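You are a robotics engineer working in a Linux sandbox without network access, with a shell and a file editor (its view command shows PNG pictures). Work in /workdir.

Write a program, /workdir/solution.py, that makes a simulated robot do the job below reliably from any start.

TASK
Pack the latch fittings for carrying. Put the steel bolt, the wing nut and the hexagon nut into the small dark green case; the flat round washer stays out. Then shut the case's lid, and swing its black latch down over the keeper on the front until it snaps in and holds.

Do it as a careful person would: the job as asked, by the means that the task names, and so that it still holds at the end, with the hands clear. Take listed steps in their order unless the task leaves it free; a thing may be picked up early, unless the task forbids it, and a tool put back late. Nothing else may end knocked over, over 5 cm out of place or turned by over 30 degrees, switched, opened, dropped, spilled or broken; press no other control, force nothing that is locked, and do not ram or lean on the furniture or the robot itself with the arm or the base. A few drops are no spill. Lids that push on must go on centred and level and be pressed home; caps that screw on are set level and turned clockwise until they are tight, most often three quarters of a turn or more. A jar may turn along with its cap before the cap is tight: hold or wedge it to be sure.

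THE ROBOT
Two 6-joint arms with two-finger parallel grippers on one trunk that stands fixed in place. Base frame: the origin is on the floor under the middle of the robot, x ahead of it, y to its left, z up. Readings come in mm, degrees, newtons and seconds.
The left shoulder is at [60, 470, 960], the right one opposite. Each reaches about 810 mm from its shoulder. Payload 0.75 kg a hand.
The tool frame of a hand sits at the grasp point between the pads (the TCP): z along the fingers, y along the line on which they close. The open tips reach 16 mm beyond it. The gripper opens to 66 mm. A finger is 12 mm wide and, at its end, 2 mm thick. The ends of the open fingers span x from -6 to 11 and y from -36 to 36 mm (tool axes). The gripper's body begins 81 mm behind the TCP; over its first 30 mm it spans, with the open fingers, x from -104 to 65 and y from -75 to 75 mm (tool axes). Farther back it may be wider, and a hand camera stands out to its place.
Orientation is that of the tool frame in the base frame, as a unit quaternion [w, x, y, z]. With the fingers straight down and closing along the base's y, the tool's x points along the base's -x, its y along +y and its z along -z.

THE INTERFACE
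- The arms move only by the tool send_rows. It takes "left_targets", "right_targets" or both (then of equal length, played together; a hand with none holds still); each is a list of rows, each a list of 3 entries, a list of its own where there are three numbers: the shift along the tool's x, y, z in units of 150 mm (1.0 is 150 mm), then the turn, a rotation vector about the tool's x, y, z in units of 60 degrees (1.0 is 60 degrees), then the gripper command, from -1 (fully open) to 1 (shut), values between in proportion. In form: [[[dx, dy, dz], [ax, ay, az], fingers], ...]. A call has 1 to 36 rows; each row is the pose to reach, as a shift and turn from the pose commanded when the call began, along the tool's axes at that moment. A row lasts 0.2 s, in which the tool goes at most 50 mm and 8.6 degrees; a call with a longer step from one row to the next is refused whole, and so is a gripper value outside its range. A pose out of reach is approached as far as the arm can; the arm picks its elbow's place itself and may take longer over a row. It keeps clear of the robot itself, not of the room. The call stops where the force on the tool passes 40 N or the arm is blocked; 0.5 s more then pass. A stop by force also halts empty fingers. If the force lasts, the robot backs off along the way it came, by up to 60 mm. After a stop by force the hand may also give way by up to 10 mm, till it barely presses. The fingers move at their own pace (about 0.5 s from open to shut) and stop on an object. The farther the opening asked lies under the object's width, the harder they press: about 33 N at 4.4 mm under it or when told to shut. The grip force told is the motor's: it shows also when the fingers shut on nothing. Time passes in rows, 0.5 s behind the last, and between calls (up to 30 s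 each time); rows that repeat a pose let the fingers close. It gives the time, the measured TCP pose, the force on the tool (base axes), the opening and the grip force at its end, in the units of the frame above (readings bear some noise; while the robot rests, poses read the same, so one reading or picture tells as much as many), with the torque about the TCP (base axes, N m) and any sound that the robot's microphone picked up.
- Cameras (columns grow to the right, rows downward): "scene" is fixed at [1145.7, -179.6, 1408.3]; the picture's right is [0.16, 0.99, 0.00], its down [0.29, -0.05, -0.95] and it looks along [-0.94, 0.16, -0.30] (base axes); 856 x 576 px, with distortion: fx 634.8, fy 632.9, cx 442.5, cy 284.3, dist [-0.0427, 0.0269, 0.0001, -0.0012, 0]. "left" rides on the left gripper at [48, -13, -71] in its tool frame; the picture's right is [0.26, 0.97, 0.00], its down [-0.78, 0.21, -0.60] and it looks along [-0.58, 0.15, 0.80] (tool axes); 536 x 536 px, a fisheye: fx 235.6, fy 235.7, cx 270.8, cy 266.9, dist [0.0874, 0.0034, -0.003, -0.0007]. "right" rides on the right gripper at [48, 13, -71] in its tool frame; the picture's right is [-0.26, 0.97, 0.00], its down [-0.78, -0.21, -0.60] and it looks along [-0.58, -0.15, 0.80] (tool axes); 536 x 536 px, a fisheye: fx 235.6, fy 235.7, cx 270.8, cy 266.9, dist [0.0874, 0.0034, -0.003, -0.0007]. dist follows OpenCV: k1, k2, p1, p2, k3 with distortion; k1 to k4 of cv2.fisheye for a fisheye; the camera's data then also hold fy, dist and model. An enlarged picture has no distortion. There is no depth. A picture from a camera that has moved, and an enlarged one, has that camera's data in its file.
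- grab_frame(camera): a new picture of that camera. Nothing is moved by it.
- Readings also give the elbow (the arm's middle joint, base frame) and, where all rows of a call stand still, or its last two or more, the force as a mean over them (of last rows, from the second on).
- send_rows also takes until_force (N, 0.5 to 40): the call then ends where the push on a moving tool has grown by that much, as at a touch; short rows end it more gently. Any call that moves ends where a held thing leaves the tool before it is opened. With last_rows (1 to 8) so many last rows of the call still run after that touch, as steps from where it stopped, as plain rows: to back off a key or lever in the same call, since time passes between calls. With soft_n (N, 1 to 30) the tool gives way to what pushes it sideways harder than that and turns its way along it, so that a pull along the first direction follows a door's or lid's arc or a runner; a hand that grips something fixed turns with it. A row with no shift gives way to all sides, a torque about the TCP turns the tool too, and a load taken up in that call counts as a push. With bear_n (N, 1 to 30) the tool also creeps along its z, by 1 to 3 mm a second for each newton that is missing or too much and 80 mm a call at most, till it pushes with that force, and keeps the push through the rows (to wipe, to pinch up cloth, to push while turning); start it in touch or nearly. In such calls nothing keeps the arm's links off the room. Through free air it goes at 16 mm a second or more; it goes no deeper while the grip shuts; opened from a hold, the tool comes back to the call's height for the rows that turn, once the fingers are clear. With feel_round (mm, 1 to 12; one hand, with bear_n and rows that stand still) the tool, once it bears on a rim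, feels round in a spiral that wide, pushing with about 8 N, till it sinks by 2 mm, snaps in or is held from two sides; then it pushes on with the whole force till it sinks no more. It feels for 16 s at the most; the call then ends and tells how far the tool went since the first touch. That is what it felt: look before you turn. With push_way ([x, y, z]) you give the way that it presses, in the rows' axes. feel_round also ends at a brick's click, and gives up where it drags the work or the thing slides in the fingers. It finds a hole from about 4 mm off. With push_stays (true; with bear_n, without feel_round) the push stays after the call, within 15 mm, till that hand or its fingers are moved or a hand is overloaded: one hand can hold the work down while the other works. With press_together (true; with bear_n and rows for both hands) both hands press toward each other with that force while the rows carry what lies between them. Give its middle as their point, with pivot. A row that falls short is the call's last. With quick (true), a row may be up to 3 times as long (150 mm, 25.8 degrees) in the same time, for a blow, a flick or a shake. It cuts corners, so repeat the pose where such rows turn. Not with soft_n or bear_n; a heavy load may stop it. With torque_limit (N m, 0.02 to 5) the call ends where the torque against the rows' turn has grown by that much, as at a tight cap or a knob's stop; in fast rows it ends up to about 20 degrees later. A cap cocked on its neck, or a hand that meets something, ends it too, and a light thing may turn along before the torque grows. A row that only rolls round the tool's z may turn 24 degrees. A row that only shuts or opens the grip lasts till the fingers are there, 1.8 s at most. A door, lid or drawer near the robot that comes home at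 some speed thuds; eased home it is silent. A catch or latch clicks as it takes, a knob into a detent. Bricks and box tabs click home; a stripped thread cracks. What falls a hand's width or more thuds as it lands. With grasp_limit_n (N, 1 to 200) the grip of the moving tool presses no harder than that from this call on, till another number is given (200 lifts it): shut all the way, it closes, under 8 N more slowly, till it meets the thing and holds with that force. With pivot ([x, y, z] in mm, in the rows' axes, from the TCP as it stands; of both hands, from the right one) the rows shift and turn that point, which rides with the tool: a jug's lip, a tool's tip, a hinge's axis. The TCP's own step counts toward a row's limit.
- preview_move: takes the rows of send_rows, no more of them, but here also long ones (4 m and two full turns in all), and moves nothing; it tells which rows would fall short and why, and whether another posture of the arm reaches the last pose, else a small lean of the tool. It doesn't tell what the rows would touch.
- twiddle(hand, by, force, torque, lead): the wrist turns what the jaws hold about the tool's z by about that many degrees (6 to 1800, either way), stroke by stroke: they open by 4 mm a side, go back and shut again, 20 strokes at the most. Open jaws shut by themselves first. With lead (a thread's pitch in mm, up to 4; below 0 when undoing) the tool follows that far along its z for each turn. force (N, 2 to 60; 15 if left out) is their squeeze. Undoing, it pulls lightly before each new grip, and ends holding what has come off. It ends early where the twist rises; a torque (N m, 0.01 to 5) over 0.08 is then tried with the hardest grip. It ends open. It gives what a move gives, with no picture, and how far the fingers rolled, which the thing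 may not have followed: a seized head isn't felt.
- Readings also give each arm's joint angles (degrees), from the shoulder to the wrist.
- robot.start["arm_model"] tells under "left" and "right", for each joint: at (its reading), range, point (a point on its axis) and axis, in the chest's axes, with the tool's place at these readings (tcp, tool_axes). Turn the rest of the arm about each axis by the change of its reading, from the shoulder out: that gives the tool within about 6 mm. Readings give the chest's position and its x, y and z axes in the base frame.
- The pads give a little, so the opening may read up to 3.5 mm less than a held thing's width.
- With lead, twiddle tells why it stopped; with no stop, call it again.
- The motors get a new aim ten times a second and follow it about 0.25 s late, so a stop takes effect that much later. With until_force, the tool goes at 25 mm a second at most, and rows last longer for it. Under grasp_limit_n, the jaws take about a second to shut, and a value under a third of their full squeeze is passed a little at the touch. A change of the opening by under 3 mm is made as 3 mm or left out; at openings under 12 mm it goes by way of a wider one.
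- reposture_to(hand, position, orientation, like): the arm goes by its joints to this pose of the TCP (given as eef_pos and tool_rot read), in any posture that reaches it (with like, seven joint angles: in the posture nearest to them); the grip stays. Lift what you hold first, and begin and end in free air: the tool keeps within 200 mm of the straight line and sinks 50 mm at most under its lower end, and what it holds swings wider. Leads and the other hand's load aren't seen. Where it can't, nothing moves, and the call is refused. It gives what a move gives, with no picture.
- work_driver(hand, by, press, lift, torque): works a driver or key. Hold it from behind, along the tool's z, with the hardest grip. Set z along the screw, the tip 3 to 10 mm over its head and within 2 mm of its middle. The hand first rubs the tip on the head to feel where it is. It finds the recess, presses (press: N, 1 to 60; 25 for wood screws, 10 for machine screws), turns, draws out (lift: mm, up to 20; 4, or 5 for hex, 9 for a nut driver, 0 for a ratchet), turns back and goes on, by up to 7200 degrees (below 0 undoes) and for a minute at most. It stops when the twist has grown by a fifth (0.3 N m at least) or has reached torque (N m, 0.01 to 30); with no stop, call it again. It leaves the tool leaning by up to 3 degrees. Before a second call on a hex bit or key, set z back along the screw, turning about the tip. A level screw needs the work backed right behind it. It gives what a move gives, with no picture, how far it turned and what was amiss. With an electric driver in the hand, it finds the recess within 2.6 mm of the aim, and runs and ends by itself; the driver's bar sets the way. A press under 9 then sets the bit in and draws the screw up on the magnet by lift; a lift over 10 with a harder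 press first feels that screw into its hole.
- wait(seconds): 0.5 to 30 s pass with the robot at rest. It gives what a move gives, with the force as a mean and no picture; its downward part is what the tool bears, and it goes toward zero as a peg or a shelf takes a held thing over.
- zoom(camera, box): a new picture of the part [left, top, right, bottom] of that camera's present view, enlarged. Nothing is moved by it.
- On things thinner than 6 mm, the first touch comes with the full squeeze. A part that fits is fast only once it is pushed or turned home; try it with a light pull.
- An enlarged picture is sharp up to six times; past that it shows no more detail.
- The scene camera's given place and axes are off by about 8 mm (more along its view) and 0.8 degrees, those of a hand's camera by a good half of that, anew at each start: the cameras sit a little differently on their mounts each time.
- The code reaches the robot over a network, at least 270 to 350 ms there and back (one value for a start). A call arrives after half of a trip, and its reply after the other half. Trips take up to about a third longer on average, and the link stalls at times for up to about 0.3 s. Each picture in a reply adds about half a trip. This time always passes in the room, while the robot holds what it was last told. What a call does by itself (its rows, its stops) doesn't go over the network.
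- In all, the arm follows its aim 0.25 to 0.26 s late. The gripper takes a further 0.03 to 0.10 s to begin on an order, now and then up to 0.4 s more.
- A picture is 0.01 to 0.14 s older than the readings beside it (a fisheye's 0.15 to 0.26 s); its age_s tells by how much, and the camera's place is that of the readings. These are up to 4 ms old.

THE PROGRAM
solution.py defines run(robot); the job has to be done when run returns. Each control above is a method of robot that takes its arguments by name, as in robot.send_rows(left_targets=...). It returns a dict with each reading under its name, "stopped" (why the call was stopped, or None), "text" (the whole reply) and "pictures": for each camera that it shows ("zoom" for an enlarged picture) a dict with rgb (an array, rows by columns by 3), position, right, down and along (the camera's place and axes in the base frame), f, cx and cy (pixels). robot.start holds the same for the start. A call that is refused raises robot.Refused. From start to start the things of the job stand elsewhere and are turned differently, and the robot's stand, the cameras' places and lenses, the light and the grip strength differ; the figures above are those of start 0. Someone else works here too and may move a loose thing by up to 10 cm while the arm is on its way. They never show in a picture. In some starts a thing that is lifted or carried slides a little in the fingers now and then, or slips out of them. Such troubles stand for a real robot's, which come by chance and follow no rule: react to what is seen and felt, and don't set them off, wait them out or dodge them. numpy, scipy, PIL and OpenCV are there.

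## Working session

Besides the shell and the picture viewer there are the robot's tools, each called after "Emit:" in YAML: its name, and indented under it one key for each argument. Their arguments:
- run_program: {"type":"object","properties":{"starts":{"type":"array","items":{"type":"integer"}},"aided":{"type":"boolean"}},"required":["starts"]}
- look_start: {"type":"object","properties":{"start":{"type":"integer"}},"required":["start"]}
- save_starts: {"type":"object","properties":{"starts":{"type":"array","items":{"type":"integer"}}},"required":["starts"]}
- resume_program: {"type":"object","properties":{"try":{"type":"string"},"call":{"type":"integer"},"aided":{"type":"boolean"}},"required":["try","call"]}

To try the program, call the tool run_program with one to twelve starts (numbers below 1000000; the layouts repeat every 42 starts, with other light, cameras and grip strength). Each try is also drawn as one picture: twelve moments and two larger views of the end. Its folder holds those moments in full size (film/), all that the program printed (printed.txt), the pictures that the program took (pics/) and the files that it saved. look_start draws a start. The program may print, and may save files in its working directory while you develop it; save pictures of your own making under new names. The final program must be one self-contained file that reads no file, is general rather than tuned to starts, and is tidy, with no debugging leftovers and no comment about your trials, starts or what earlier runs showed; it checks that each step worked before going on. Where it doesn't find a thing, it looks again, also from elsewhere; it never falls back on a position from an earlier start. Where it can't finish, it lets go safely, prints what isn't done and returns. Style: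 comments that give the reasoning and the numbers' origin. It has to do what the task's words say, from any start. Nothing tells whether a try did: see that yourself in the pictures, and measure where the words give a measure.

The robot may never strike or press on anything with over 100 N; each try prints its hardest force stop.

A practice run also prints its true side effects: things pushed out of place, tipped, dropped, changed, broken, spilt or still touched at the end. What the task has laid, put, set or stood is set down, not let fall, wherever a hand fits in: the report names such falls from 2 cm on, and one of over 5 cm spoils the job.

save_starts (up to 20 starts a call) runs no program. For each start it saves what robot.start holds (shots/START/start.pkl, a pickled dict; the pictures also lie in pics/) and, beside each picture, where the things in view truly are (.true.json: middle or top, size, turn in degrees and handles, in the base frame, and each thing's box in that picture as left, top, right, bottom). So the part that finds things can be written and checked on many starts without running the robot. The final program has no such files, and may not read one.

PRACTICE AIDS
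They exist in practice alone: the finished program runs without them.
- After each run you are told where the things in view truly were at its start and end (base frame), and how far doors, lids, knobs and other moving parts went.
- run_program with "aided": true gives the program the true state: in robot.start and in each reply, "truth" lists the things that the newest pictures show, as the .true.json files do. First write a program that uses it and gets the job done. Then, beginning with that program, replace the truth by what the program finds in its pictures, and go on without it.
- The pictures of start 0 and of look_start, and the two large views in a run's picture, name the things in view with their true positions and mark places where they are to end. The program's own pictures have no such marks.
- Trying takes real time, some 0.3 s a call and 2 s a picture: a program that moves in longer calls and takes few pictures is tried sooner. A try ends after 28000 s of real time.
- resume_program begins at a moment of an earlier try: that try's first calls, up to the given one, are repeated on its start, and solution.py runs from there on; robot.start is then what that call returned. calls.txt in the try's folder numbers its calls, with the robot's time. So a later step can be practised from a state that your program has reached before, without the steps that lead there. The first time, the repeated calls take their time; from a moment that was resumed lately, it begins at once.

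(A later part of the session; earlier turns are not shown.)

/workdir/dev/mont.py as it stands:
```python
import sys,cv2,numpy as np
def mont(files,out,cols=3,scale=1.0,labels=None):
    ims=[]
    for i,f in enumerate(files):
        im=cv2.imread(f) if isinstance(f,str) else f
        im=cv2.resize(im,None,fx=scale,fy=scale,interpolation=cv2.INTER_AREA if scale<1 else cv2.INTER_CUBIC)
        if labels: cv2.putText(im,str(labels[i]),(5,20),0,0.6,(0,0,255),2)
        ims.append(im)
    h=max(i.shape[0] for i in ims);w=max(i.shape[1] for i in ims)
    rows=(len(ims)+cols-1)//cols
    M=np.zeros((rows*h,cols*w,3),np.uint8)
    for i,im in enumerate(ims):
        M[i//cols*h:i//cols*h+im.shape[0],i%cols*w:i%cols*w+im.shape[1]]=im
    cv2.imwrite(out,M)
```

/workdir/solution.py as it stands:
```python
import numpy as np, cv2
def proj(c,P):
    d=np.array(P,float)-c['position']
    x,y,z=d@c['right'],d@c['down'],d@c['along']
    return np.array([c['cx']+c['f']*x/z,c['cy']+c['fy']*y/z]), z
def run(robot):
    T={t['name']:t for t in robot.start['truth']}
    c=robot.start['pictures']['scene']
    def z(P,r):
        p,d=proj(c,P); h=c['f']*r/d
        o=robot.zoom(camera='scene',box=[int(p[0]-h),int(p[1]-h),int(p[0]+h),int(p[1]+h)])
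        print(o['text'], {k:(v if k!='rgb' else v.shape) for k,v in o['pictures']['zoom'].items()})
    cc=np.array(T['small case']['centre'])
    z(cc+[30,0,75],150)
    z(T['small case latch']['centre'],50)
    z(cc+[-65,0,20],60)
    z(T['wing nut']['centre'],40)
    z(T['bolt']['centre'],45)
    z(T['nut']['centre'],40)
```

```bash
cd /workdir; ls runs/006_start26 runs/006_start26/pics; cd dev; python3 -c "
from mont import *
import glob
F=[]
for s in [26,38,13]:
    f=sorted(glob.glob(f'../runs/006_start{s}/pics/*zoom*.png'))
    F+=f[:3]
mont(F,'m0.png',3,0.75)
F=[]
for s in [26,38,13]:
    f=sorted(glob.glob(f'../runs/006_start{s}/pics/*zoom*.png'))
    F+=f[3:]
mont(F,'m1.png',3,0.45)
"
```

```text
runs/006_start26:
calls.txt
film
film.png
pics
printed.txt
solution.py

runs/006_start26/pics:
000_left.json
000_left.png
000_right.json
000_right.png
000_scene.json
000_scene.png
001_zoom.json
001_zoom.png
002_zoom.json
002_zoom.png
003_zoom.json
003_zoom.png
004_zoom.json
004_zoom.png
005_zoom.json
005_zoom.png
006_zoom.json
006_zoom.png
```

View /workdir/dev/m0.png

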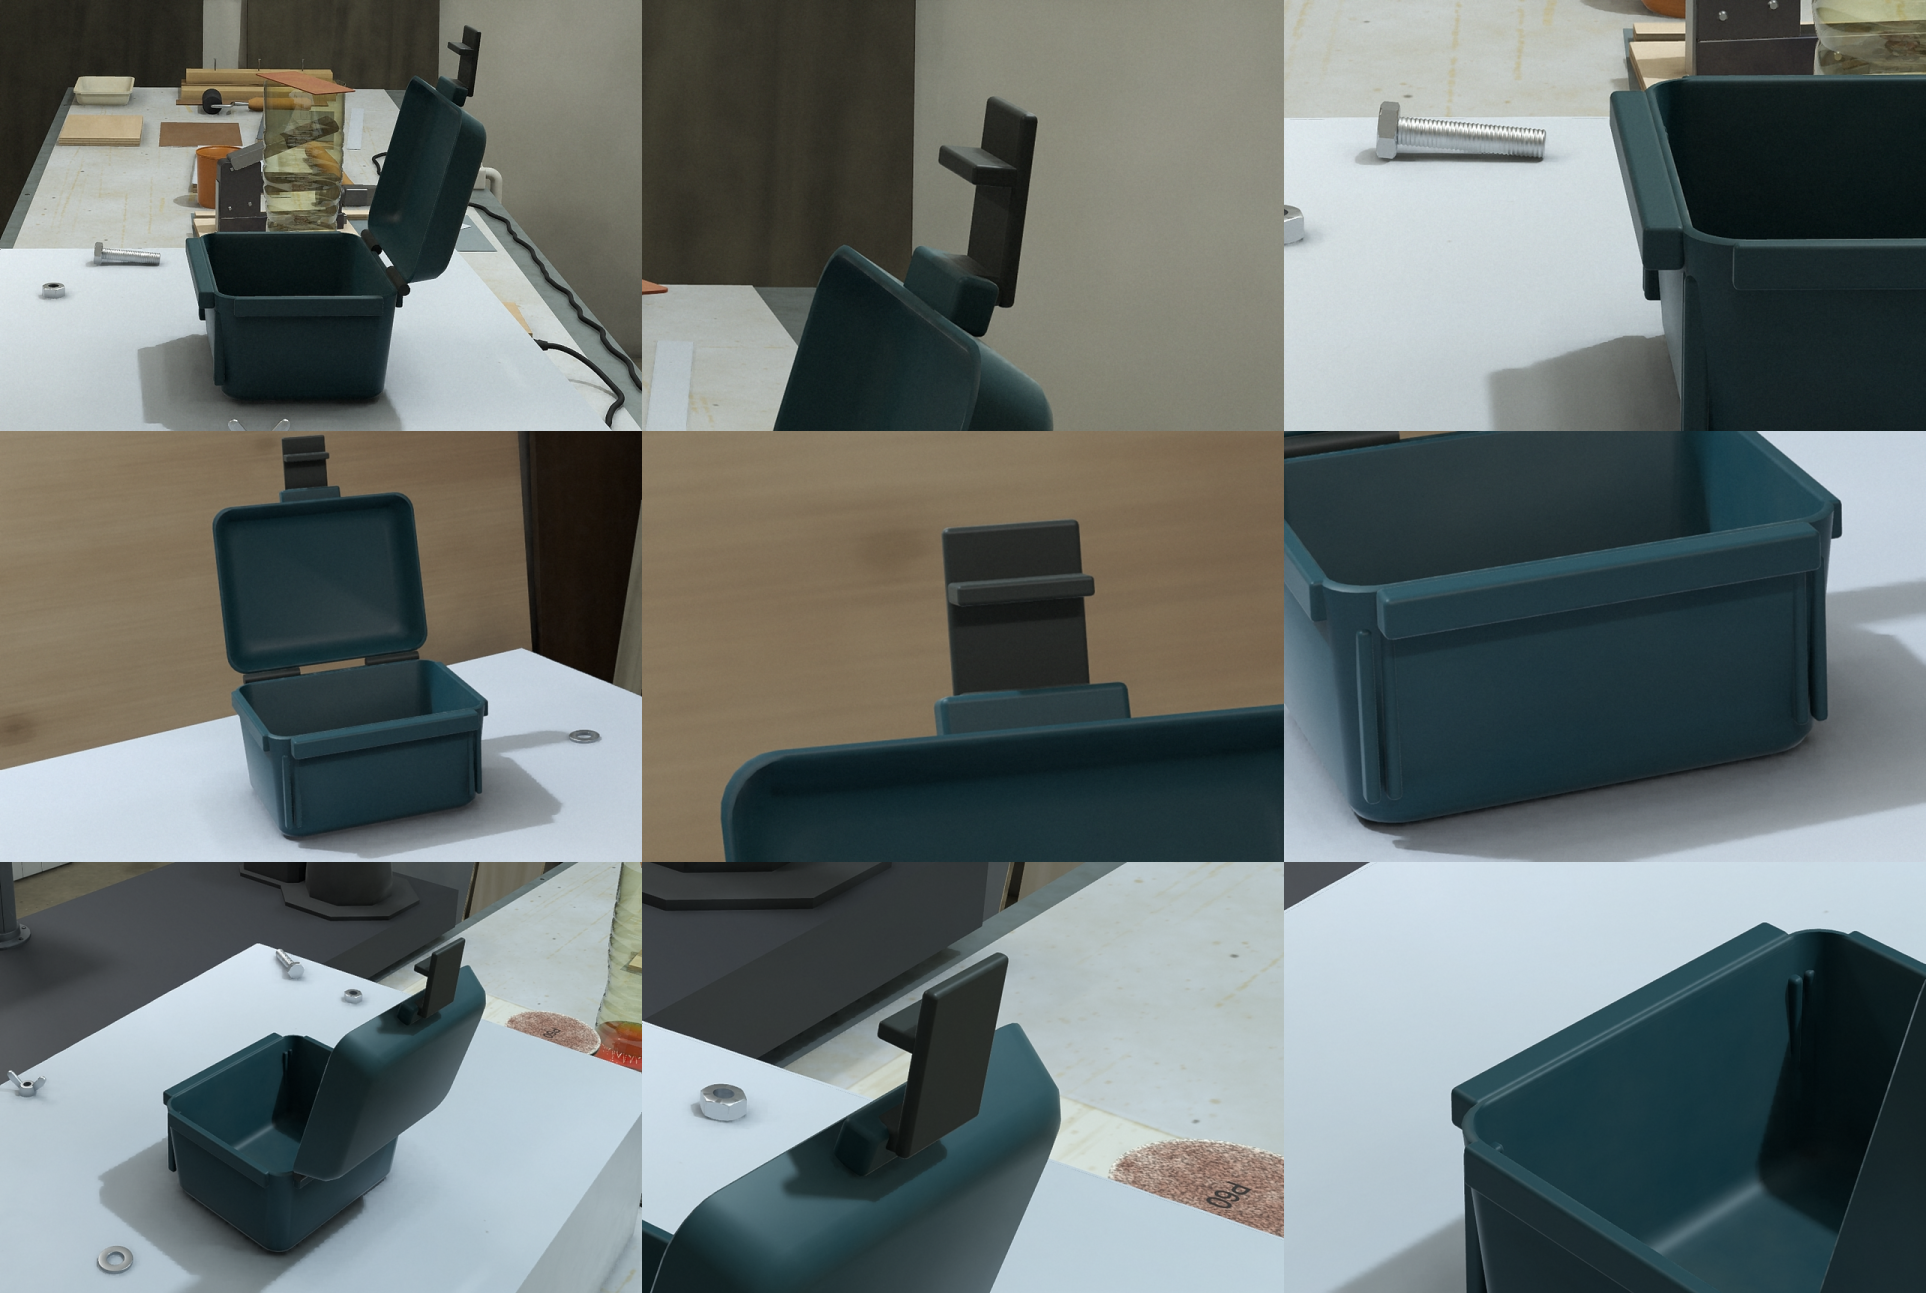

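View /workdir/dev/m1.png

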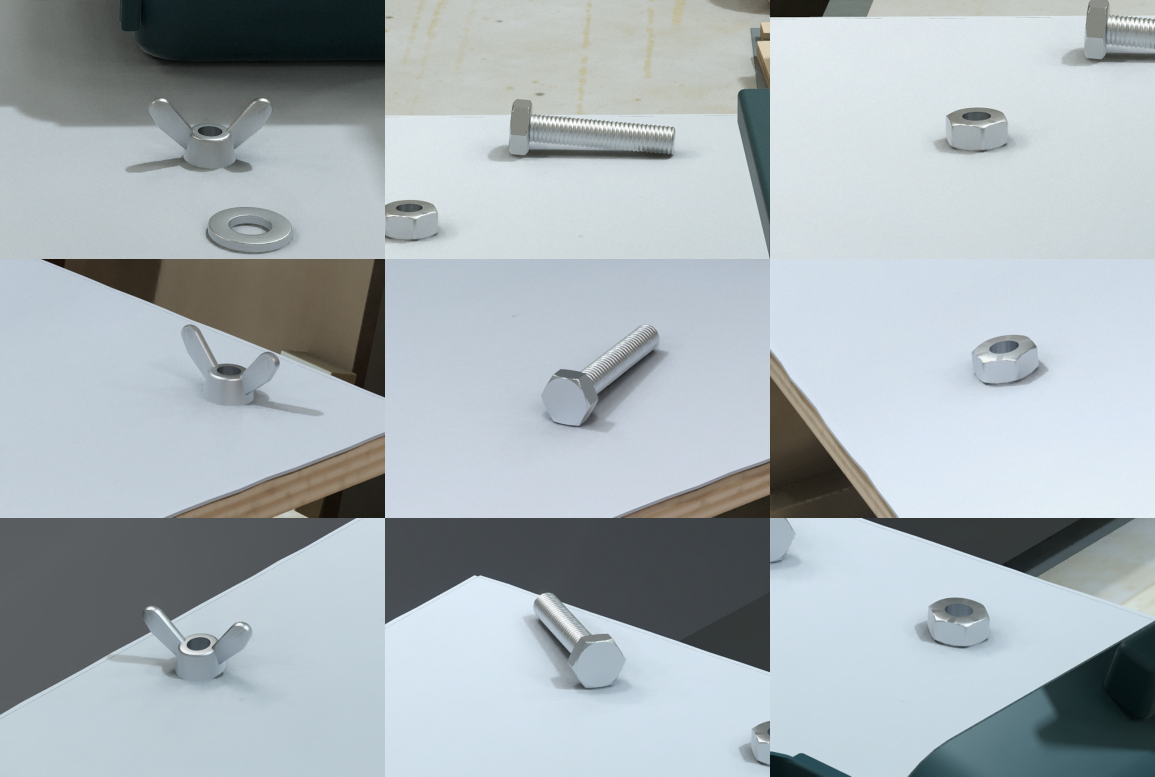

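```bash
cd /workdir; cat > dev/base.py <<'E'
import numpy as np, cv2, pickle
from scipy.spatial.transform import Rotation as Rot
def q2R(q): return Rot.from_quat([q[1],q[2],q[3],q[0]]).as_matrix()
def R2q(R):
    q=Rot.from_matrix(R).as_quat(); return [q[3],q[0],q[1],q[2]]
def rv(v): return Rot.from_rotvec(v).as_matrix()
def lg(R): return Rot.from_matrix(R).as_rotvec()
def Rz(a): return rv([0,0,np.radians(a)])
def Ry(a): return rv([0,np.radians(a),0])
def Rx(a): return rv([np.radians(a),0,0])
DOWN=np.diag([-1.,1,-1])
SH={'left':np.array([60,470,960.]),'right':np.array([60,-470,960.])}
def orient(hand,p,tilt,roll=0):
    d=np.array(p)-SH[hand]; az=np.degrees(np.arctan2(d[1],d[0]))
    return Rz(az)@Ry(-tilt)@DOWN@Rz(roll)
def camR(c): return np.array([c['right'],c['down'],c['along']],float).T
def project(c,P,R=None,t=None):
    R=camR(c) if R is None else R; t=np.array(c['position']) if t is None else t
    X=(np.atleast_2d(P)-t)@R
    fy=c.get('fy',c['f']); m=c.get('model')
    if m=='fisheye':
        r=np.hypot(X[:,0],X[:,1]); th=np.arctan2(r,X[:,2]); k=c['dist']
        td=th*(1+k[0]*th**2+k[1]*th**4+k[2]*th**6+k[3]*th**8); s=td/np.maximum(r,1e-9)
        x,y=X[:,0]*s,X[:,1]*s
    else:
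        x,y=X[:,0]/X[:,2],X[:,1]/X[:,2]
        if m=='radial':
            k1,k2,p1,p2,k3=c['dist']; r2=x*x+y*y; g=1+k1*r2+k2*r2*r2+k3*r2**3
            x,y=x*g+2*p1*x*y+p2*(r2+2*x*x), y*g+p1*(r2+2*y*y)+2*p2*x*y
    return np.c_[c['cx']+c['f']*x,c['cy']+fy*y]
class Bot:
    def __init__(s,robot):
        s.r=robot; s.last=robot.start; s.log=[('start',None,robot.start)]
        s.cmd={h:s.pose(h) for h in SH}; s.g={h:-1 for h in SH}
    def pose(s,h): return np.array(s.last[h+'_eef_pos'],float), q2R(s.last[h+'_tool_rot'])
    def rec(s,tag,o,extra=None):
        if 'left_eef_pos' in o: s.last=o
        s.log.append((tag,extra,o)); return o
    def go(s,h,p,R=None,g=None,step=25,dstep=6,hold=0,tag='go',**kw):
        p=np.array(p,float)
        while True:
            p0,R0=s.cmd[h]; R=R0 if R is None else R
            if g is not None: s.g[h]=g
            d=R0.T@(p-p0); w=lg(R0.T@R)
            n=int(max(1,np.ceil(np.linalg.norm(d)/step),np.ceil(np.degrees(np.linalg.norm(w))/dstep)))
            m=min(n,36-hold)
            rows=[[list(d*k/n/150),list(w*k/n/np.radians(60)),s.g[h]] for k in list(range(1,m+1))+[m]*hold]
            o=s.r.send_rows(**{h+'_targets':rows},**kw)
            s.cmd[h]=(p0+R0@d*m/n,R0@rv(w*m/n))
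            s.rec(tag,o,(h,s.cmd[h]))
            if o['stopped']: s.cmd[h]=s.pose(h); return o
            if m==n: return o
    def save(s,name='log.pkl'): pickle.dump(s.log,open(name,'wb'))
E
cat > dev/exp1.py <<'E'
def run(robot):
    b=Bot(robot)
    for p,t,r in [([330,250,1150],10,0),([330,250,1050],10,0),([330,250,1000],0,0)]:
        o=b.go('left',p,orient('left',p,t,r),hold=2)
        print(o['text']); print(list(o.keys()), list(o['pictures']))
        pm,Rm=b.pose('left'); print('err',pm-p,np.degrees(lg(Rm@b.cmd['left'][1].T)))
    o=b.rec('grab',robot.grab_frame(camera='left')); print(o['text'],o['truth'])
    o=b.rec('zoom',robot.zoom(camera='left',box=[150,100,400,350])); print(o['text'],o['truth'],{k:v for k,v in o['pictures']['zoom'].items() if k!='rgb'})
    o=robot.preview_move(left_targets=[[[-3,0,0],[0,0,0],-1]]); print(o)
    b.save()
E
cat dev/base.py dev/exp1.py > solution.py
```

```text
(no output)
```

Emit:
run_program:
  starts: [0]
  aided: true

```text
start 0: the program ran to its end; ended at 9 s after 6 calls; force stops 0; side effects: none; picture: runs/007_start0/film.png
truly, at the start (base frame, mm): bolt middle [360.0, 289.0, 930.0], turned 89.0 degrees; small case middle [405.0, 66.0, 958.0], turned -84.0 degrees; wing nut middle [292.0, -53.0, 931.0], turned 144.0 degrees; nut middle [473.0, 324.0, 925.0], turned 71.0 degrees; small case lid middle [507.0, 77.0, 1054.0], turned to 105.0 degrees (shut 0.0, open 105.0); small case latch middle [526.0, 79.0, 1139.0], turned to 80.0 degrees (shut 0.0, open 80.0); glue spreader middle [575.0, 655.0, 1021.0], turned -65.0 degrees; used sanding disc middle [535.0, 505.0, 851.0], turned -90.0 degrees; grinder pad middle [535.0, 505.0, 844.0], turned to 0.0 degrees (shut 0.0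, open 360.0); cut-off glue bottle middle [575.0, 655.0, 885.0], turned -90.0 degrees
truly, at the end (base frame, mm): bolt middle [360.0, 289.0, 930.0], turned 89.0 degrees; small case middle [405.0, 66.0, 958.0], turned -84.0 degrees; wing nut middle [292.0, -53.0, 931.0], turned 144.0 degrees; nut middle [473.0, 324.0, 925.0], turned 71.0 degrees; small case lid middle [507.0, 77.0, 1054.0], turned to 105.0 degrees (shut 0.0, open 105.0); small case latch middle [526.0, 79.0, 1139.0], turned to 80.0 degrees (shut 0.0, open 80.0); laminated sleeve middle [483.0, 77.0, 835.0], turned -86.0 degrees; used sanding disc middle [535.0, 505.0, 851.0], turned -90.0 degrees; grinder pad middle [535.0, 505.0, 844.0], turned to 0.0 degrees (shut 0.0, open 360.0); washer middle [500.0, -110.0, 922.0], turned -90.0 degrees; laminate chip middle [475.0, 585.0, 751.0], turned -65.0 degrees
truly, parts that move: small case lid turns from 0 (shut) to 105 (open) degrees: 105 at the start, 105 to 105 on the way, 105 at the end; small case latch turns from 0 (shut) to 80 (open) degrees: 80 at the start, 80 to 80 on the way, 80 at the end; grinder pad turns from 0 (shut) to 360 (open) degrees: 0 at the start, 0 to 0 on the way, 0 at the end
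': -90.0, 'tilt': 0, 'foot_top_z': [921.0, 924.0]}, {'name': 'laminate chip', 'centre': [475.0, 585.0, 751.0], 'size': [34.0, 9.0, 1.0], 'yaw': -65.0, 'tilt': 0, 'foot_top_z': [750.0, 751.0]}] {'position': array([ 285.3,  271.3, 1071.6]), 'right': array([0.4142, 0.9101, 0.0047]), 'down': array([ 0.7251, -0.333 ,  0.6028]), 'along': array([ 0.5502, -0.2464, -0.7979]), 'f': 405.5, 'cx': 257.3, 'cy': 367.8, 'age_s': 0.218}
{'stopped': None, 'text': 'left hand would fall short: row 1 (row 1: the arm is stretched; short by 241.0 mm and 0.0 degrees; no clear posture reaches the last pose from here)', 'left hand would fall short': 'row 1 (row 1: the arm is stretched; short by 241.0 mm and 0.0 degrees; no clear posture reaches the last pose from here)', 'truth': [{'name': 'bolt', 'centre': [360.0, 289.0, 930.0], 'size': [58.0, 20.0, 17.0], 'yaw': 89.0, 'tilt': 0, 'foot_top_z': [921.0, 938.0]}, {'name': 'small case', 'centre': [405.0, 66.0, 958.0], 'size': [150.0, 130.0, 75.0], 'yaw': -84.0, 'tilt': 0, 'foot_top_z': [921.0, 996.0]}, {'name': 'wing nut', 'centre': [292.0, -53.0, 931.0], 'size': [38.0, 12.0, 19.0], 'yaw': 144.0, 'tilt': 0, 'foot_top_z': [921.0, 940.0]}, {'name': 'nut', 'centre': [473.0, 324.0, 925.0], 'size': [19.0, 16.0, 8.0], 'yaw': 71.0, 'tilt': 0, 'foot_top_z': [921.0, 929.0]}, {'name': 'small case lid', 'centre': [507.0, 77.0, 1054.0], 'handles': [[521.0, 29.0, 1112.0]], 'moves': 'turns', 'axis': [-0.1, 0.99, 0.0], 'pivot': [474.0, 73.0, 997.0], 'now': 105.0, 'shut_open': [0.0, 105.0]}, {'name': 'small case latch', 'centre': [526.0, 79.0, 1139.0], 'handles': [[529.0, 79.0, 1156.0]], 'moves': 'turns', 'axis': [-0.1, 0.99, 0.0], 'pivot': [517.0, 78.0, 1120.0], 'now': 80.0, 'shut_open': [0.0, 80.0]}, {'name': 'laminated sleeve', 'centre': [483.0, 77.0, 835.0], 'size':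 [568.0, 447.0, 171.0], 'yaw': -86.0, 'tilt': 0, 'foot_top_z': [750.0, 921.0]}, {'name': 'used sanding disc', 'centre': [535.0, 505.0, 851.0], 'size': [100.0, 100.0, 1.0], 'yaw': -90.0, 'tilt': 0, 'foot_top_z': [851.0, 852.0]}, {'name': 'grinder pad', 'centre': [535.0, 505.0, 844.0], 'moves': 'turns', 'axis': [0.0, 0.0, 1.0], 'pivot': [535.0, 505.0, 842.0], 'now': 0.0, 'shut_open': [0.0, 360.0]}, {'name': 'washer', 'centre': [500.0, -110.0, 922.0], 'size': [24.0, 24.0, 3.0], 'yaw': -90.0, 'tilt': 0, 'foot_top_z': [921.0, 924.0]}, {'name': 'laminate chip', 'centre': [475.0, 585.0, 751.0], 'size': [34.0, 9.0, 1.0], 'yaw': -65.0, 'tilt': 0, 'foot_top_z': [750.0, 751.0]}], 'pictures': {}}
```

```bash
cd /workdir/runs/007_start0; ls . pics; cut -c1-420 printed.txt | head -80; cat calls.txt | cut -c1-200
```

```text
.:
calls.txt
film
film.png
log.pkl
pics
printed.txt
solution.py

pics:
000_left.json
000_left.png
000_right.json
000_right.png
000_scene.json
000_scene.png
005_left.json
005_left.png
006_zoom.json
006_zoom.png
clock: 3.0
left_eef_pos: [328.2, 253.3, 1148.5]
left_tool_rot: [0.077, 0.332, 0.94, -0.025]
left_ft_force: [-8.9, 7.6, -9.0]
left_mean force: [-8.11, 6.99, -8.74]
left_ft_torque: [0.22, 0.26, 0.01]
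left_finger_gap: 65.9
left_grip_force: 0.1
left_joint angles: [39.1, -6.8, 0.0, 81.2, -0.3, 96.3, 0.1]
left_elbow: [78.1, 455.1, 1265.0]
right_eef_pos: [299.9, -469.6, 1157.4]
right_tool_rot: [-0.004, 0.001, 1.0, 0.001]
right_ft_force: [-0.5, -0.7, -1.8]
right_mean force: [-0.48, -1.24, -1.86]
right_ft_torque: [0.05, -0.42, 0.05]
right_finger_gap: 65.9
right_grip_force: 0.0
right_joint angles: [0.0, -19.3, 0.0, 91.0, 0.1, 108.8, 0.1]
right_elbow: [17.2, -469.9, 1263.0]
left joints allow a turn about the tool's z of: [170.0, -170.0]
chest position: [0.1, 0.0, 959.9]
chest axes: [[1.0, 0.0, 0.0], [0.0, 1.0, 0.0], [0.0, 0.0, 1.0]]
['stopped', 'text', 'clock', 'left_eef_pos', 'left_tool_rot', 'left_ft_force', 'left_mean force', 'left_ft_torque', 'left_finger_gap', 'left_grip_force', 'left_joint angles', 'left_elbow', 'right_eef_pos', 'right_tool_rot', 'right_ft_force', 'right_mean force', 'right_ft_torque', 'right_finger_gap', 'right_grip_force', 'right_joint angles', 'right_elbow', "left joints allow a turn about the tool's z of", 'chest posit
err [-1.8  3.3 -1.5] [0.63556127 0.40857168 0.28875397]
clock: 5.2
left_eef_pos: [332.4, 249.4, 1043.1]
left_tool_rot: [0.072, 0.334, 0.939, -0.023]
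left_ft_force: [10.4, -9.2, 5.5]
left_mean force: [10.29, -8.54, 4.53]
left_ft_torque: [0.25, 0.27, 0.01]
left_finger_gap: 65.9
left_grip_force: 0.0
left_joint angles: [39.2, -7.1, 0.0, 101.8, -0.4, 76.8, 0.0]
left_elbow: [76.9, 455.9, 1264.9]
right_eef_pos: [299.9, -469.6, 1157.4]
right_tool_rot: [-0.004, 0.001, 1.0, 0.001]
right_ft_force: [-1.3, -1.5, -1.1]
right_mean force: [-0.7, -0.92, -1.59]
right_ft_torque: [0.07, -0.34, 0.04]
right_finger_gap: 65.9
right_grip_force: 0.1
right_joint angles: [0.0, -19.3, 0.0, 91.0, 0.1, 108.8, 0.1]
right_elbow: [17.2, -469.9, 1263.0]
left joints allow a turn about the tool's z of: [170.0, -170.0]
chest position: [0.1, 0.0, 959.9]
chest axes: [[1.0, 0.0, 0.0], [0.0, 1.0, 0.0], [0.0, 0.0, 1.0]]
['stopped', 'text', 'clock', 'left_eef_pos', 'left_tool_rot', 'left_ft_force', 'left_mean force', 'left_ft_torque', 'left_finger_gap', 'left_grip_force', 'left_joint angles', 'left_elbow', 'right_eef_pos', 'right_tool_rot', 'right_ft_force', 'right_mean force', 'right_ft_torque', 'right_finger_gap', 'right_grip_force', 'right_joint angles', 'right_elbow', "left joints allow a turn about the tool's z of", 'chest posit
err [ 2.4 -0.6 -6.9] [1.05815043 0.85420282 0.03753568]
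clock: 7.1
left_eef_pos: [330.9, 250.6, 1000.7]
left_tool_rot: [0.004, 0.336, 0.942, 0.002]
left_ft_force: [-2.0, -0.2, 2.0]
left_mean force: [-1.42, -0.05, 2.63]
left_ft_torque: [-0.11, -0.34, 0.02]
left_finger_gap: 65.9
left_grip_force: 0.2
left_joint angles: [39.2, -1.1, 0.0, 102.8, -0.4, 78.0, -0.1]
left_elbow: [102.1, 435.8, 1260.9]
right_eef_pos: [299.9, -469.6, 1157.4]
right_tool_rot: [-0.004, 0.001, 1.0, 0.001]
right_ft_force: [-0.4, -0.4, -1.3]
right_mean force: [-0.73, -1.1, -1.79]
right_ft_torque: [0.09, -0.37, 0.06]
right_finger_gap: 65.9
right_grip_force: 0.1
right_joint angles: [0.0, -19.3, 0.0, 91.0, 0.1, 108.8, 0.1]
right_elbow: [17.2, -469.9, 1263.0]
left joints allow a turn about the tool's z of: [170.0, -170.0]
chest position: [0.1, 0.0, 959.9]
chest axes: [[1.0, 0.0, 0.0], [0.0, 1.0, 0.0], [0.0, 0.0, 1.0]]
['stopped', 'text', 'clock', 'left_eef_pos', 'left_tool_rot', 'left_ft_force', 'left_mean force', 'left_ft_torque', 'left_finger_gap', 'left_grip_force', 'left_joint angles', 'left_elbow', 'right_eef_pos', 'right_tool_rot', 'right_ft_force', 'right_mean force', 'right_ft_torque', 'right_finger_gap', 'right_grip_force', 'right_joint angles', 'right_elbow', "left joints allow a turn about the tool's z of", 'chest posit
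err [0.9 0.6 0.7] [ 0.06225242 -0.50860341 -0.087746  ]
taken [{'name': 'bolt', 'centre': [360.0, 289.0, 930.0], 'size': [58.0, 20.0, 17.0], 'yaw': 89.0, 'tilt': 0, 'foot_top_z': [921.0, 938.0]}, {'name': 'small case', 'centre': [405.0, 66.0, 958.0], 'size': [150.0, 130.0, 75.0], 'yaw': -84.0, 'tilt': 0, 'foot_top_z': [921.0, 996.0]}, {'name': 'wing nut', 'centre': [292.0, -53.0, 931.0], 'size': [38.0, 12.0, 19.0], 'yaw': 144.0, 'tilt': 0, 'foot_top_z': [921.0, 940.0]}, {
1.72 times; it has an f, cx and cy of its own [{'name': 'bolt', 'centre': [360.0, 289.0, 930.0], 'size': [58.0, 20.0, 17.0], 'yaw': 89.0, 'tilt': 0, 'foot_top_z': [921.0, 938.0]}, {'name': 'small case', 'centre': [405.0, 66.0, 958.0], 'size': [150.0, 130.0, 75.0], 'yaw': -84.0, 'tilt': 0, 'foot_top_z': [921.0, 996.0]}, {'name': 'wing nut', 'centre': [292.0, -53.0, 931.0], 'size': [38.0, 12.0, 19.0], 'yaw': 144.0, 'ti
{'stopped': None, 'text': 'left hand would fall short: row 1 (row 1: the arm is stretched; short by 241.0 mm and 0.0 degrees; no clear posture reaches the last pose from here)', 'left hand would fall short': 'row 1 (row 1: the arm is stretched; short by 241.0 mm and 0.0 degrees; no clear posture reaches the last pose from here)', 'truth': [{'name': 'bolt', 'centre': [360.0, 289.0, 930.0], 'size': [58.0, 20.0, 17.0], 
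1 3.0 s send_rows
2 5.2 s send_rows
3 7.1 s send_rows
4 7.4 s grab_frame
5 8.0 s zoom
6 8.5 s preview_move
```

```bash
cd /workdir/runs/007_start0; python3 -c "
import pickle
L=pickle.load(open('log.pkl','rb'))
for t,e,o in L: print(t,list(o['pictures']), len(o.get('truth',[])))
"; cd ../../dev; python3 -c "
from mont import *
mont(['../runs/007_start0/pics/005_left.png','../runs/007_start0/pics/006_zoom.png'],'m0.png',2,1.3)"
```

```text
start ['scene', 'right', 'left'] 10
go [] 9
go [] 11
go [] 12
grab ['left'] 11
zoom ['zoom'] 11
```

View /workdir/dev/m0.png

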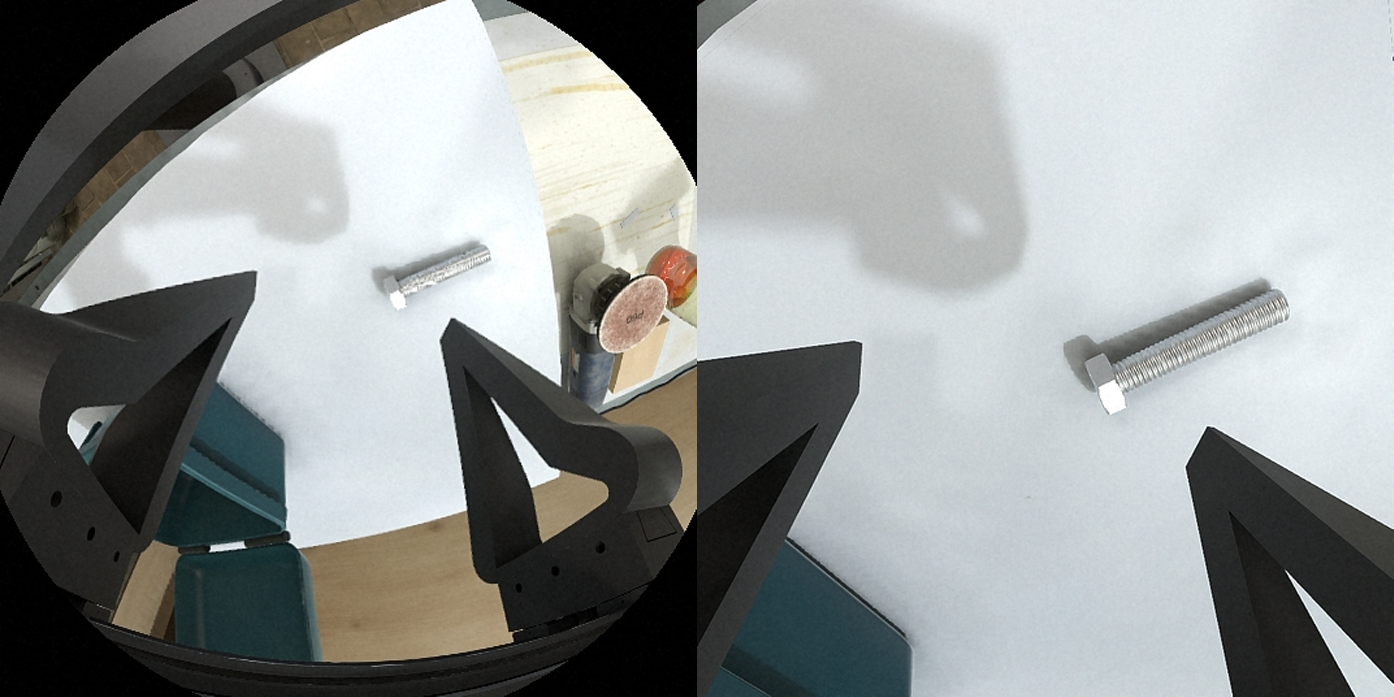

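```bash
cd /workdir; cat > dev/exp2.py <<'E'
def run(robot):
    b=Bot(robot)
    T={t['name']:t for t in robot.start['truth']}
    c=robot.start['pictures']['scene']
    def zs(P,r,tag):
        p=project(c,P)[0]; h=c['f']*r/np.linalg.norm(np.array(P)-c['position'])
        try: b.rec(tag,robot.zoom(camera='scene',box=[int(max(0,p[0]-h)),int(max(0,p[1]-h)),int(min(855,p[0]+h)),int(min(575,p[1]+h))]))
        except robot.Refused as e: print(e)
    cc=np.array(T['small case']['centre'])
    zs(cc+[30,0,75],150,'scase')
    for h,sg in (('left',1),('right',-1)):
        home=b.cmd[h]
        # poses relative to the case: (du, dv, z, tilt, roll)
        for du,dv,z,t,r in [(-100,250,1200,35,0),(-60,170,1200,55,0),(-120,200,1100,40,0),(-140,170,1030,20,0),(-100,220,1000,0,30),(-100,220,1000,0,-30),(40,230,1020,20,-50),(0,200,1020,35,-20),(-190,60,1050,25,30),(-60,40,1100,35,0),(-100,250,1200,35,0)]:
            p=np.array([cc[0]+du,cc[1]+sg*dv,z])
            R=Rz(-sg*r*-1)@orient(h,p,t,0) if t<1 else orient(h,p,t,-sg*r)
            o=b.go(h,p,R,hold=2)
            if o['stopped']: print('stopped',h,du,dv,o['stopped'])
            b.rec('grab',robot.grab_frame(camera=h),h)
            if (du,dv,r)==(-120,200,0): zs(p+[0,0,70],130,'sgrip')
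        b.go(h,*home)
    b.save()
E
cat dev/base.py dev/exp2.py > solution.py
```

```text
(no output)
```

Emit:
run_program:
  starts: [4,23,17]
  aided: true

```text
start 4: the program ran to its end; ended at 77 s after 49 calls; force stops 0; side effects: none; picture: runs/008_start4/film.png
truly, at the start (base frame, mm): bolt middle [334.0, 219.0, 930.0], turned 100.0 degrees; small case middle [435.0, 0.0, 958.0], turned -90.0 degrees; wing nut middle [370.0, -228.0, 931.0], turned -48.0 degrees; nut middle [557.0, 179.0, 925.0], turned 141.0 degrees; small case lid middle [538.0, 0.0, 1054.0], turned to 105.0 degrees (shut 0.0, open 105.0); small case latch middle [556.0, 0.0, 1139.0], turned to 80.0 degrees (shut 0.0, open 80.0); glue spreader middle [575.0, 605.0, 1021.0], turned -65.0 degrees; used sanding disc middle [535.0, 455.0, 851.0], turned -90.0 degrees; grinder pad middle [535.0, 455.0, 844.0], turned to 0.0 degrees (shut 0.0, open 360.0); cut-off glue bottle middle [575.0, 605.0, 885.0], turned -90.0 degrees; washer middle [500.0, -160.0, 922.0], turned -90.0 degrees; laminate chip middle [390.0, -315.0, 751.0], turned -30.0 degrees; laminate chip middle [475.0, 535.0, 751.0], turned -65.0 degrees
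truly, at the end (base frame, mm): bolt middle [334.0, 219.0, 930.0], turned 100.0 degrees; small case middle [435.0, 0.0, 958.0], turned -90.0 degrees; wing nut middle [370.0, -228.0, 931.0], turned -48.0 degrees; nut middle [557.0, 179.0, 925.0], turned 141.0 degrees; small case lid middle [538.0, 0.0, 1054.0], turned to 105.0 degrees (shut 0.0, open 105.0); small case latch middle [556.0, 0.0, 1139.0], turned to 80.0 degrees (shut 0.0, open 80.0); glue spreader middle [575.0, 605.0, 1021.0], turned -65.0 degrees; used sanding disc middle [535.0, 455.0, 851.0], turned -90.0 degrees; grinder pad middle [535.0, 455.0, 844.0], turned to 0.0 degrees (shut 0.0, open 360.0); cut-off glue bottle middle [575.0, 605.0, 885.0], turned -90.0 degrees; washer middle [500.0, -160.0, 922.0], turned -90.0 degrees; laminate chip middle [390.0, -315.0, 751.0], turned -30.0 degrees; laminate chip middle [475.0, 535.0, 751.0], turned -65.0 degrees
truly, parts that move: small case lid turns from 0 (shut) to 105 (open) degrees: 105 at the start, 105 to 105 on the way, 105 at the end; small case latch turns from 0 (shut) to 80 (open) degrees: 80 at the start, 80 to 80 on the way, 80 at the end; grinder pad turns from 0 (shut) to 360 (open) degrees: 0 at the start, 0 to 0 on the way, 0 at the end

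start 23: the program ran to its end; ended at 80 s after 49 calls; force stops 0; side effects: none; picture: runs/008_start23/film.png
truly, at the start (base frame, mm): bolt middle [306.0, 244.0, 930.0], turned 66.0 degrees; small case middle [410.0, 49.0, 958.0], turned -92.0 degrees; wing nut middle [501.0, -112.0, 931.0], turned -122.0 degrees; nut middle [501.0, 167.0, 925.0], turned 30.0 degrees; small case lid middle [513.0, 46.0, 1054.0], turned to 105.0 degrees (shut 0.0, open 105.0); small case latch middle [531.0, 45.0, 1139.0], turned to 80.0 degrees (shut 0.0, open 80.0); glue spreader middle [575.0, 605.0, 1021.0], turned -65.0 degrees; used sanding disc middle [535.0, 455.0, 851.0], turned -90.0 degrees; grinder pad middle [535.0, 455.0, 844.0], turned to 0.0 degrees (shut 0.0, open 360.0); cut-off glue bottle middle [575.0, 605.0, 885.0], turned -90.0 degrees; washer middle [500.0, -160.0, 922.0], turned -90.0 degrees; laminate chip middle [390.0, -315.0, 751.0], turned -30.0 degrees; laminate chip middle [475.0, 535.0, 751.0], turned -65.0 degrees
truly, at the end (base frame, mm): bolt middle [306.0, 244.0, 930.0], turned 66.0 degrees; small case middle [410.0, 49.0, 958.0], turned -92.0 degrees; wing nut middle [501.0, -112.0, 931.0], turned -122.0 degrees; nut middle [501.0, 167.0, 925.0], turned 30.0 degrees; small case lid middle [513.0, 46.0, 1054.0], turned to 105.0 degrees (shut 0.0, open 105.0); small case latch middle [531.0, 45.0, 1139.0], turned to 80.0 degrees (shut 0.0, open 80.0); glue spreader middle [575.0, 605.0, 1021.0], turned -65.0 degrees; used sanding disc middle [535.0, 455.0, 851.0], turned -90.0 degrees; grinder pad middle [535.0, 455.0, 844.0], turned to 0.0 degrees (shut 0.0, open 360.0); cut-off glue bottle middle [575.0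, 605.0, 885.0], turned -90.0 degrees; washer middle [500.0, -160.0, 922.0], turned -90.0 degrees; laminate chip middle [390.0, -315.0, 751.0], turned -30.0 degrees; laminate chip middle [475.0, 535.0, 751.0], turned -65.0 degrees
truly, parts that move: small case lid turns from 0 (shut) to 105 (open) degrees: 105 at the start, 105 to 105 on the way, 105 at the end; small case latch turns from 0 (shut) to 80 (open) degrees: 80 at the start, 80 to 80 on the way, 80 at the end; grinder pad turns from 0 (shut) to 360 (open) degrees: 0 at the start, 0 to 0 on the way, 0 at the end

start 17: the program ran to its end; ended at 79 s after 49 calls; force stops 0; side effects: none; picture: runs/008_start17/film.png
truly, at the start (base frame, mm): bolt middle [365.0, 275.0, 930.0], turned -3.0 degrees; small case middle [406.0, 60.0, 958.0], turned -88.0 degrees; wing nut middle [465.0, -86.0, 931.0], turned 16.0 degrees; nut middle [495.0, 201.0, 925.0], turned -74.0 degrees; small case lid middle [509.0, 63.0, 1054.0], turned to 105.0 degrees (shut 0.0, open 105.0); small case latch middle [527.0, 63.0, 1139.0], turned to 80.0 degrees (shut 0.0, open 80.0); glue spreader middle [575.0, 655.0, 1021.0], turned -65.0 degrees; used sanding disc middle [535.0, 505.0, 851.0], turned -90.0 degrees; grinder pad middle [535.0, 505.0, 844.0], turned to 0.0 degrees (shut 0.0, open 360.0); cut-off glue bottle middle [575.0, 655.0, 885.0], turned -90.0 degrees
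truly, at the end (base frame, mm): bolt middle [365.0, 275.0, 930.0], turned -3.0 degrees; small case middle [406.0, 60.0, 958.0], turned -88.0 degrees; wing nut middle [465.0, -86.0, 931.0], turned 16.0 degrees; nut middle [495.0, 201.0, 925.0], turned -74.0 degrees; small case lid middle [509.0, 63.0, 1054.0], turned to 105.0 degrees (shut 0.0, open 105.0); small case latch middle [527.0, 63.0, 1139.0], turned to 80.0 degrees (shut 0.0, open 80.0); glue spreader middle [575.0, 655.0, 1021.0], turned -65.0 degrees; used sanding disc middle [535.0, 505.0, 851.0], turned -90.0 degrees; grinder pad middle [535.0, 505.0, 844.0], turned to 0.0 degrees (shut 0.0, open 360.0); cut-off glue bottle middle [575.0, 655.0, 885.0], turned -90.0 degrees
truly, parts that move: small case lid turns from 0 (shut) to 105 (open) degrees: 105 at the start, 105 to 105 on the way, 105 at the end; small case latch turns from 0 (shut) to 80 (open) degrees: 80 at the start, 80 to 80 on the way, 80 at the end; grinder pad turns from 0 (shut) to 360 (open) degrees: 0 at the start, 0 to 0 on the way, 0 at the end
```

```bash
cd /workdir/dev; python3 -c "
from mont import *
import pickle
L=pickle.load(open('../runs/008_start4/log.pkl','rb'))
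F=[list(o['pictures'].values())[0]['rgb'][:,:,::-1].copy() for t,e,o in L if t=='grab']
mont(F[:10]+F[11:21],'m0.png',5,0.66,list(range(20)))
F=[]
for s in [4,23,17]:
    L=pickle.load(open(f'../runs/008_start{s}/log.pkl','rb'))
    F+=[list(o['pictures'].values())[0]['rgb'][:,130:730,::-1].copy() for t,e,o in L if t=='sgrip']
mont(F,'m1.png',3,0.9)
"
```

```text
(no output)
```

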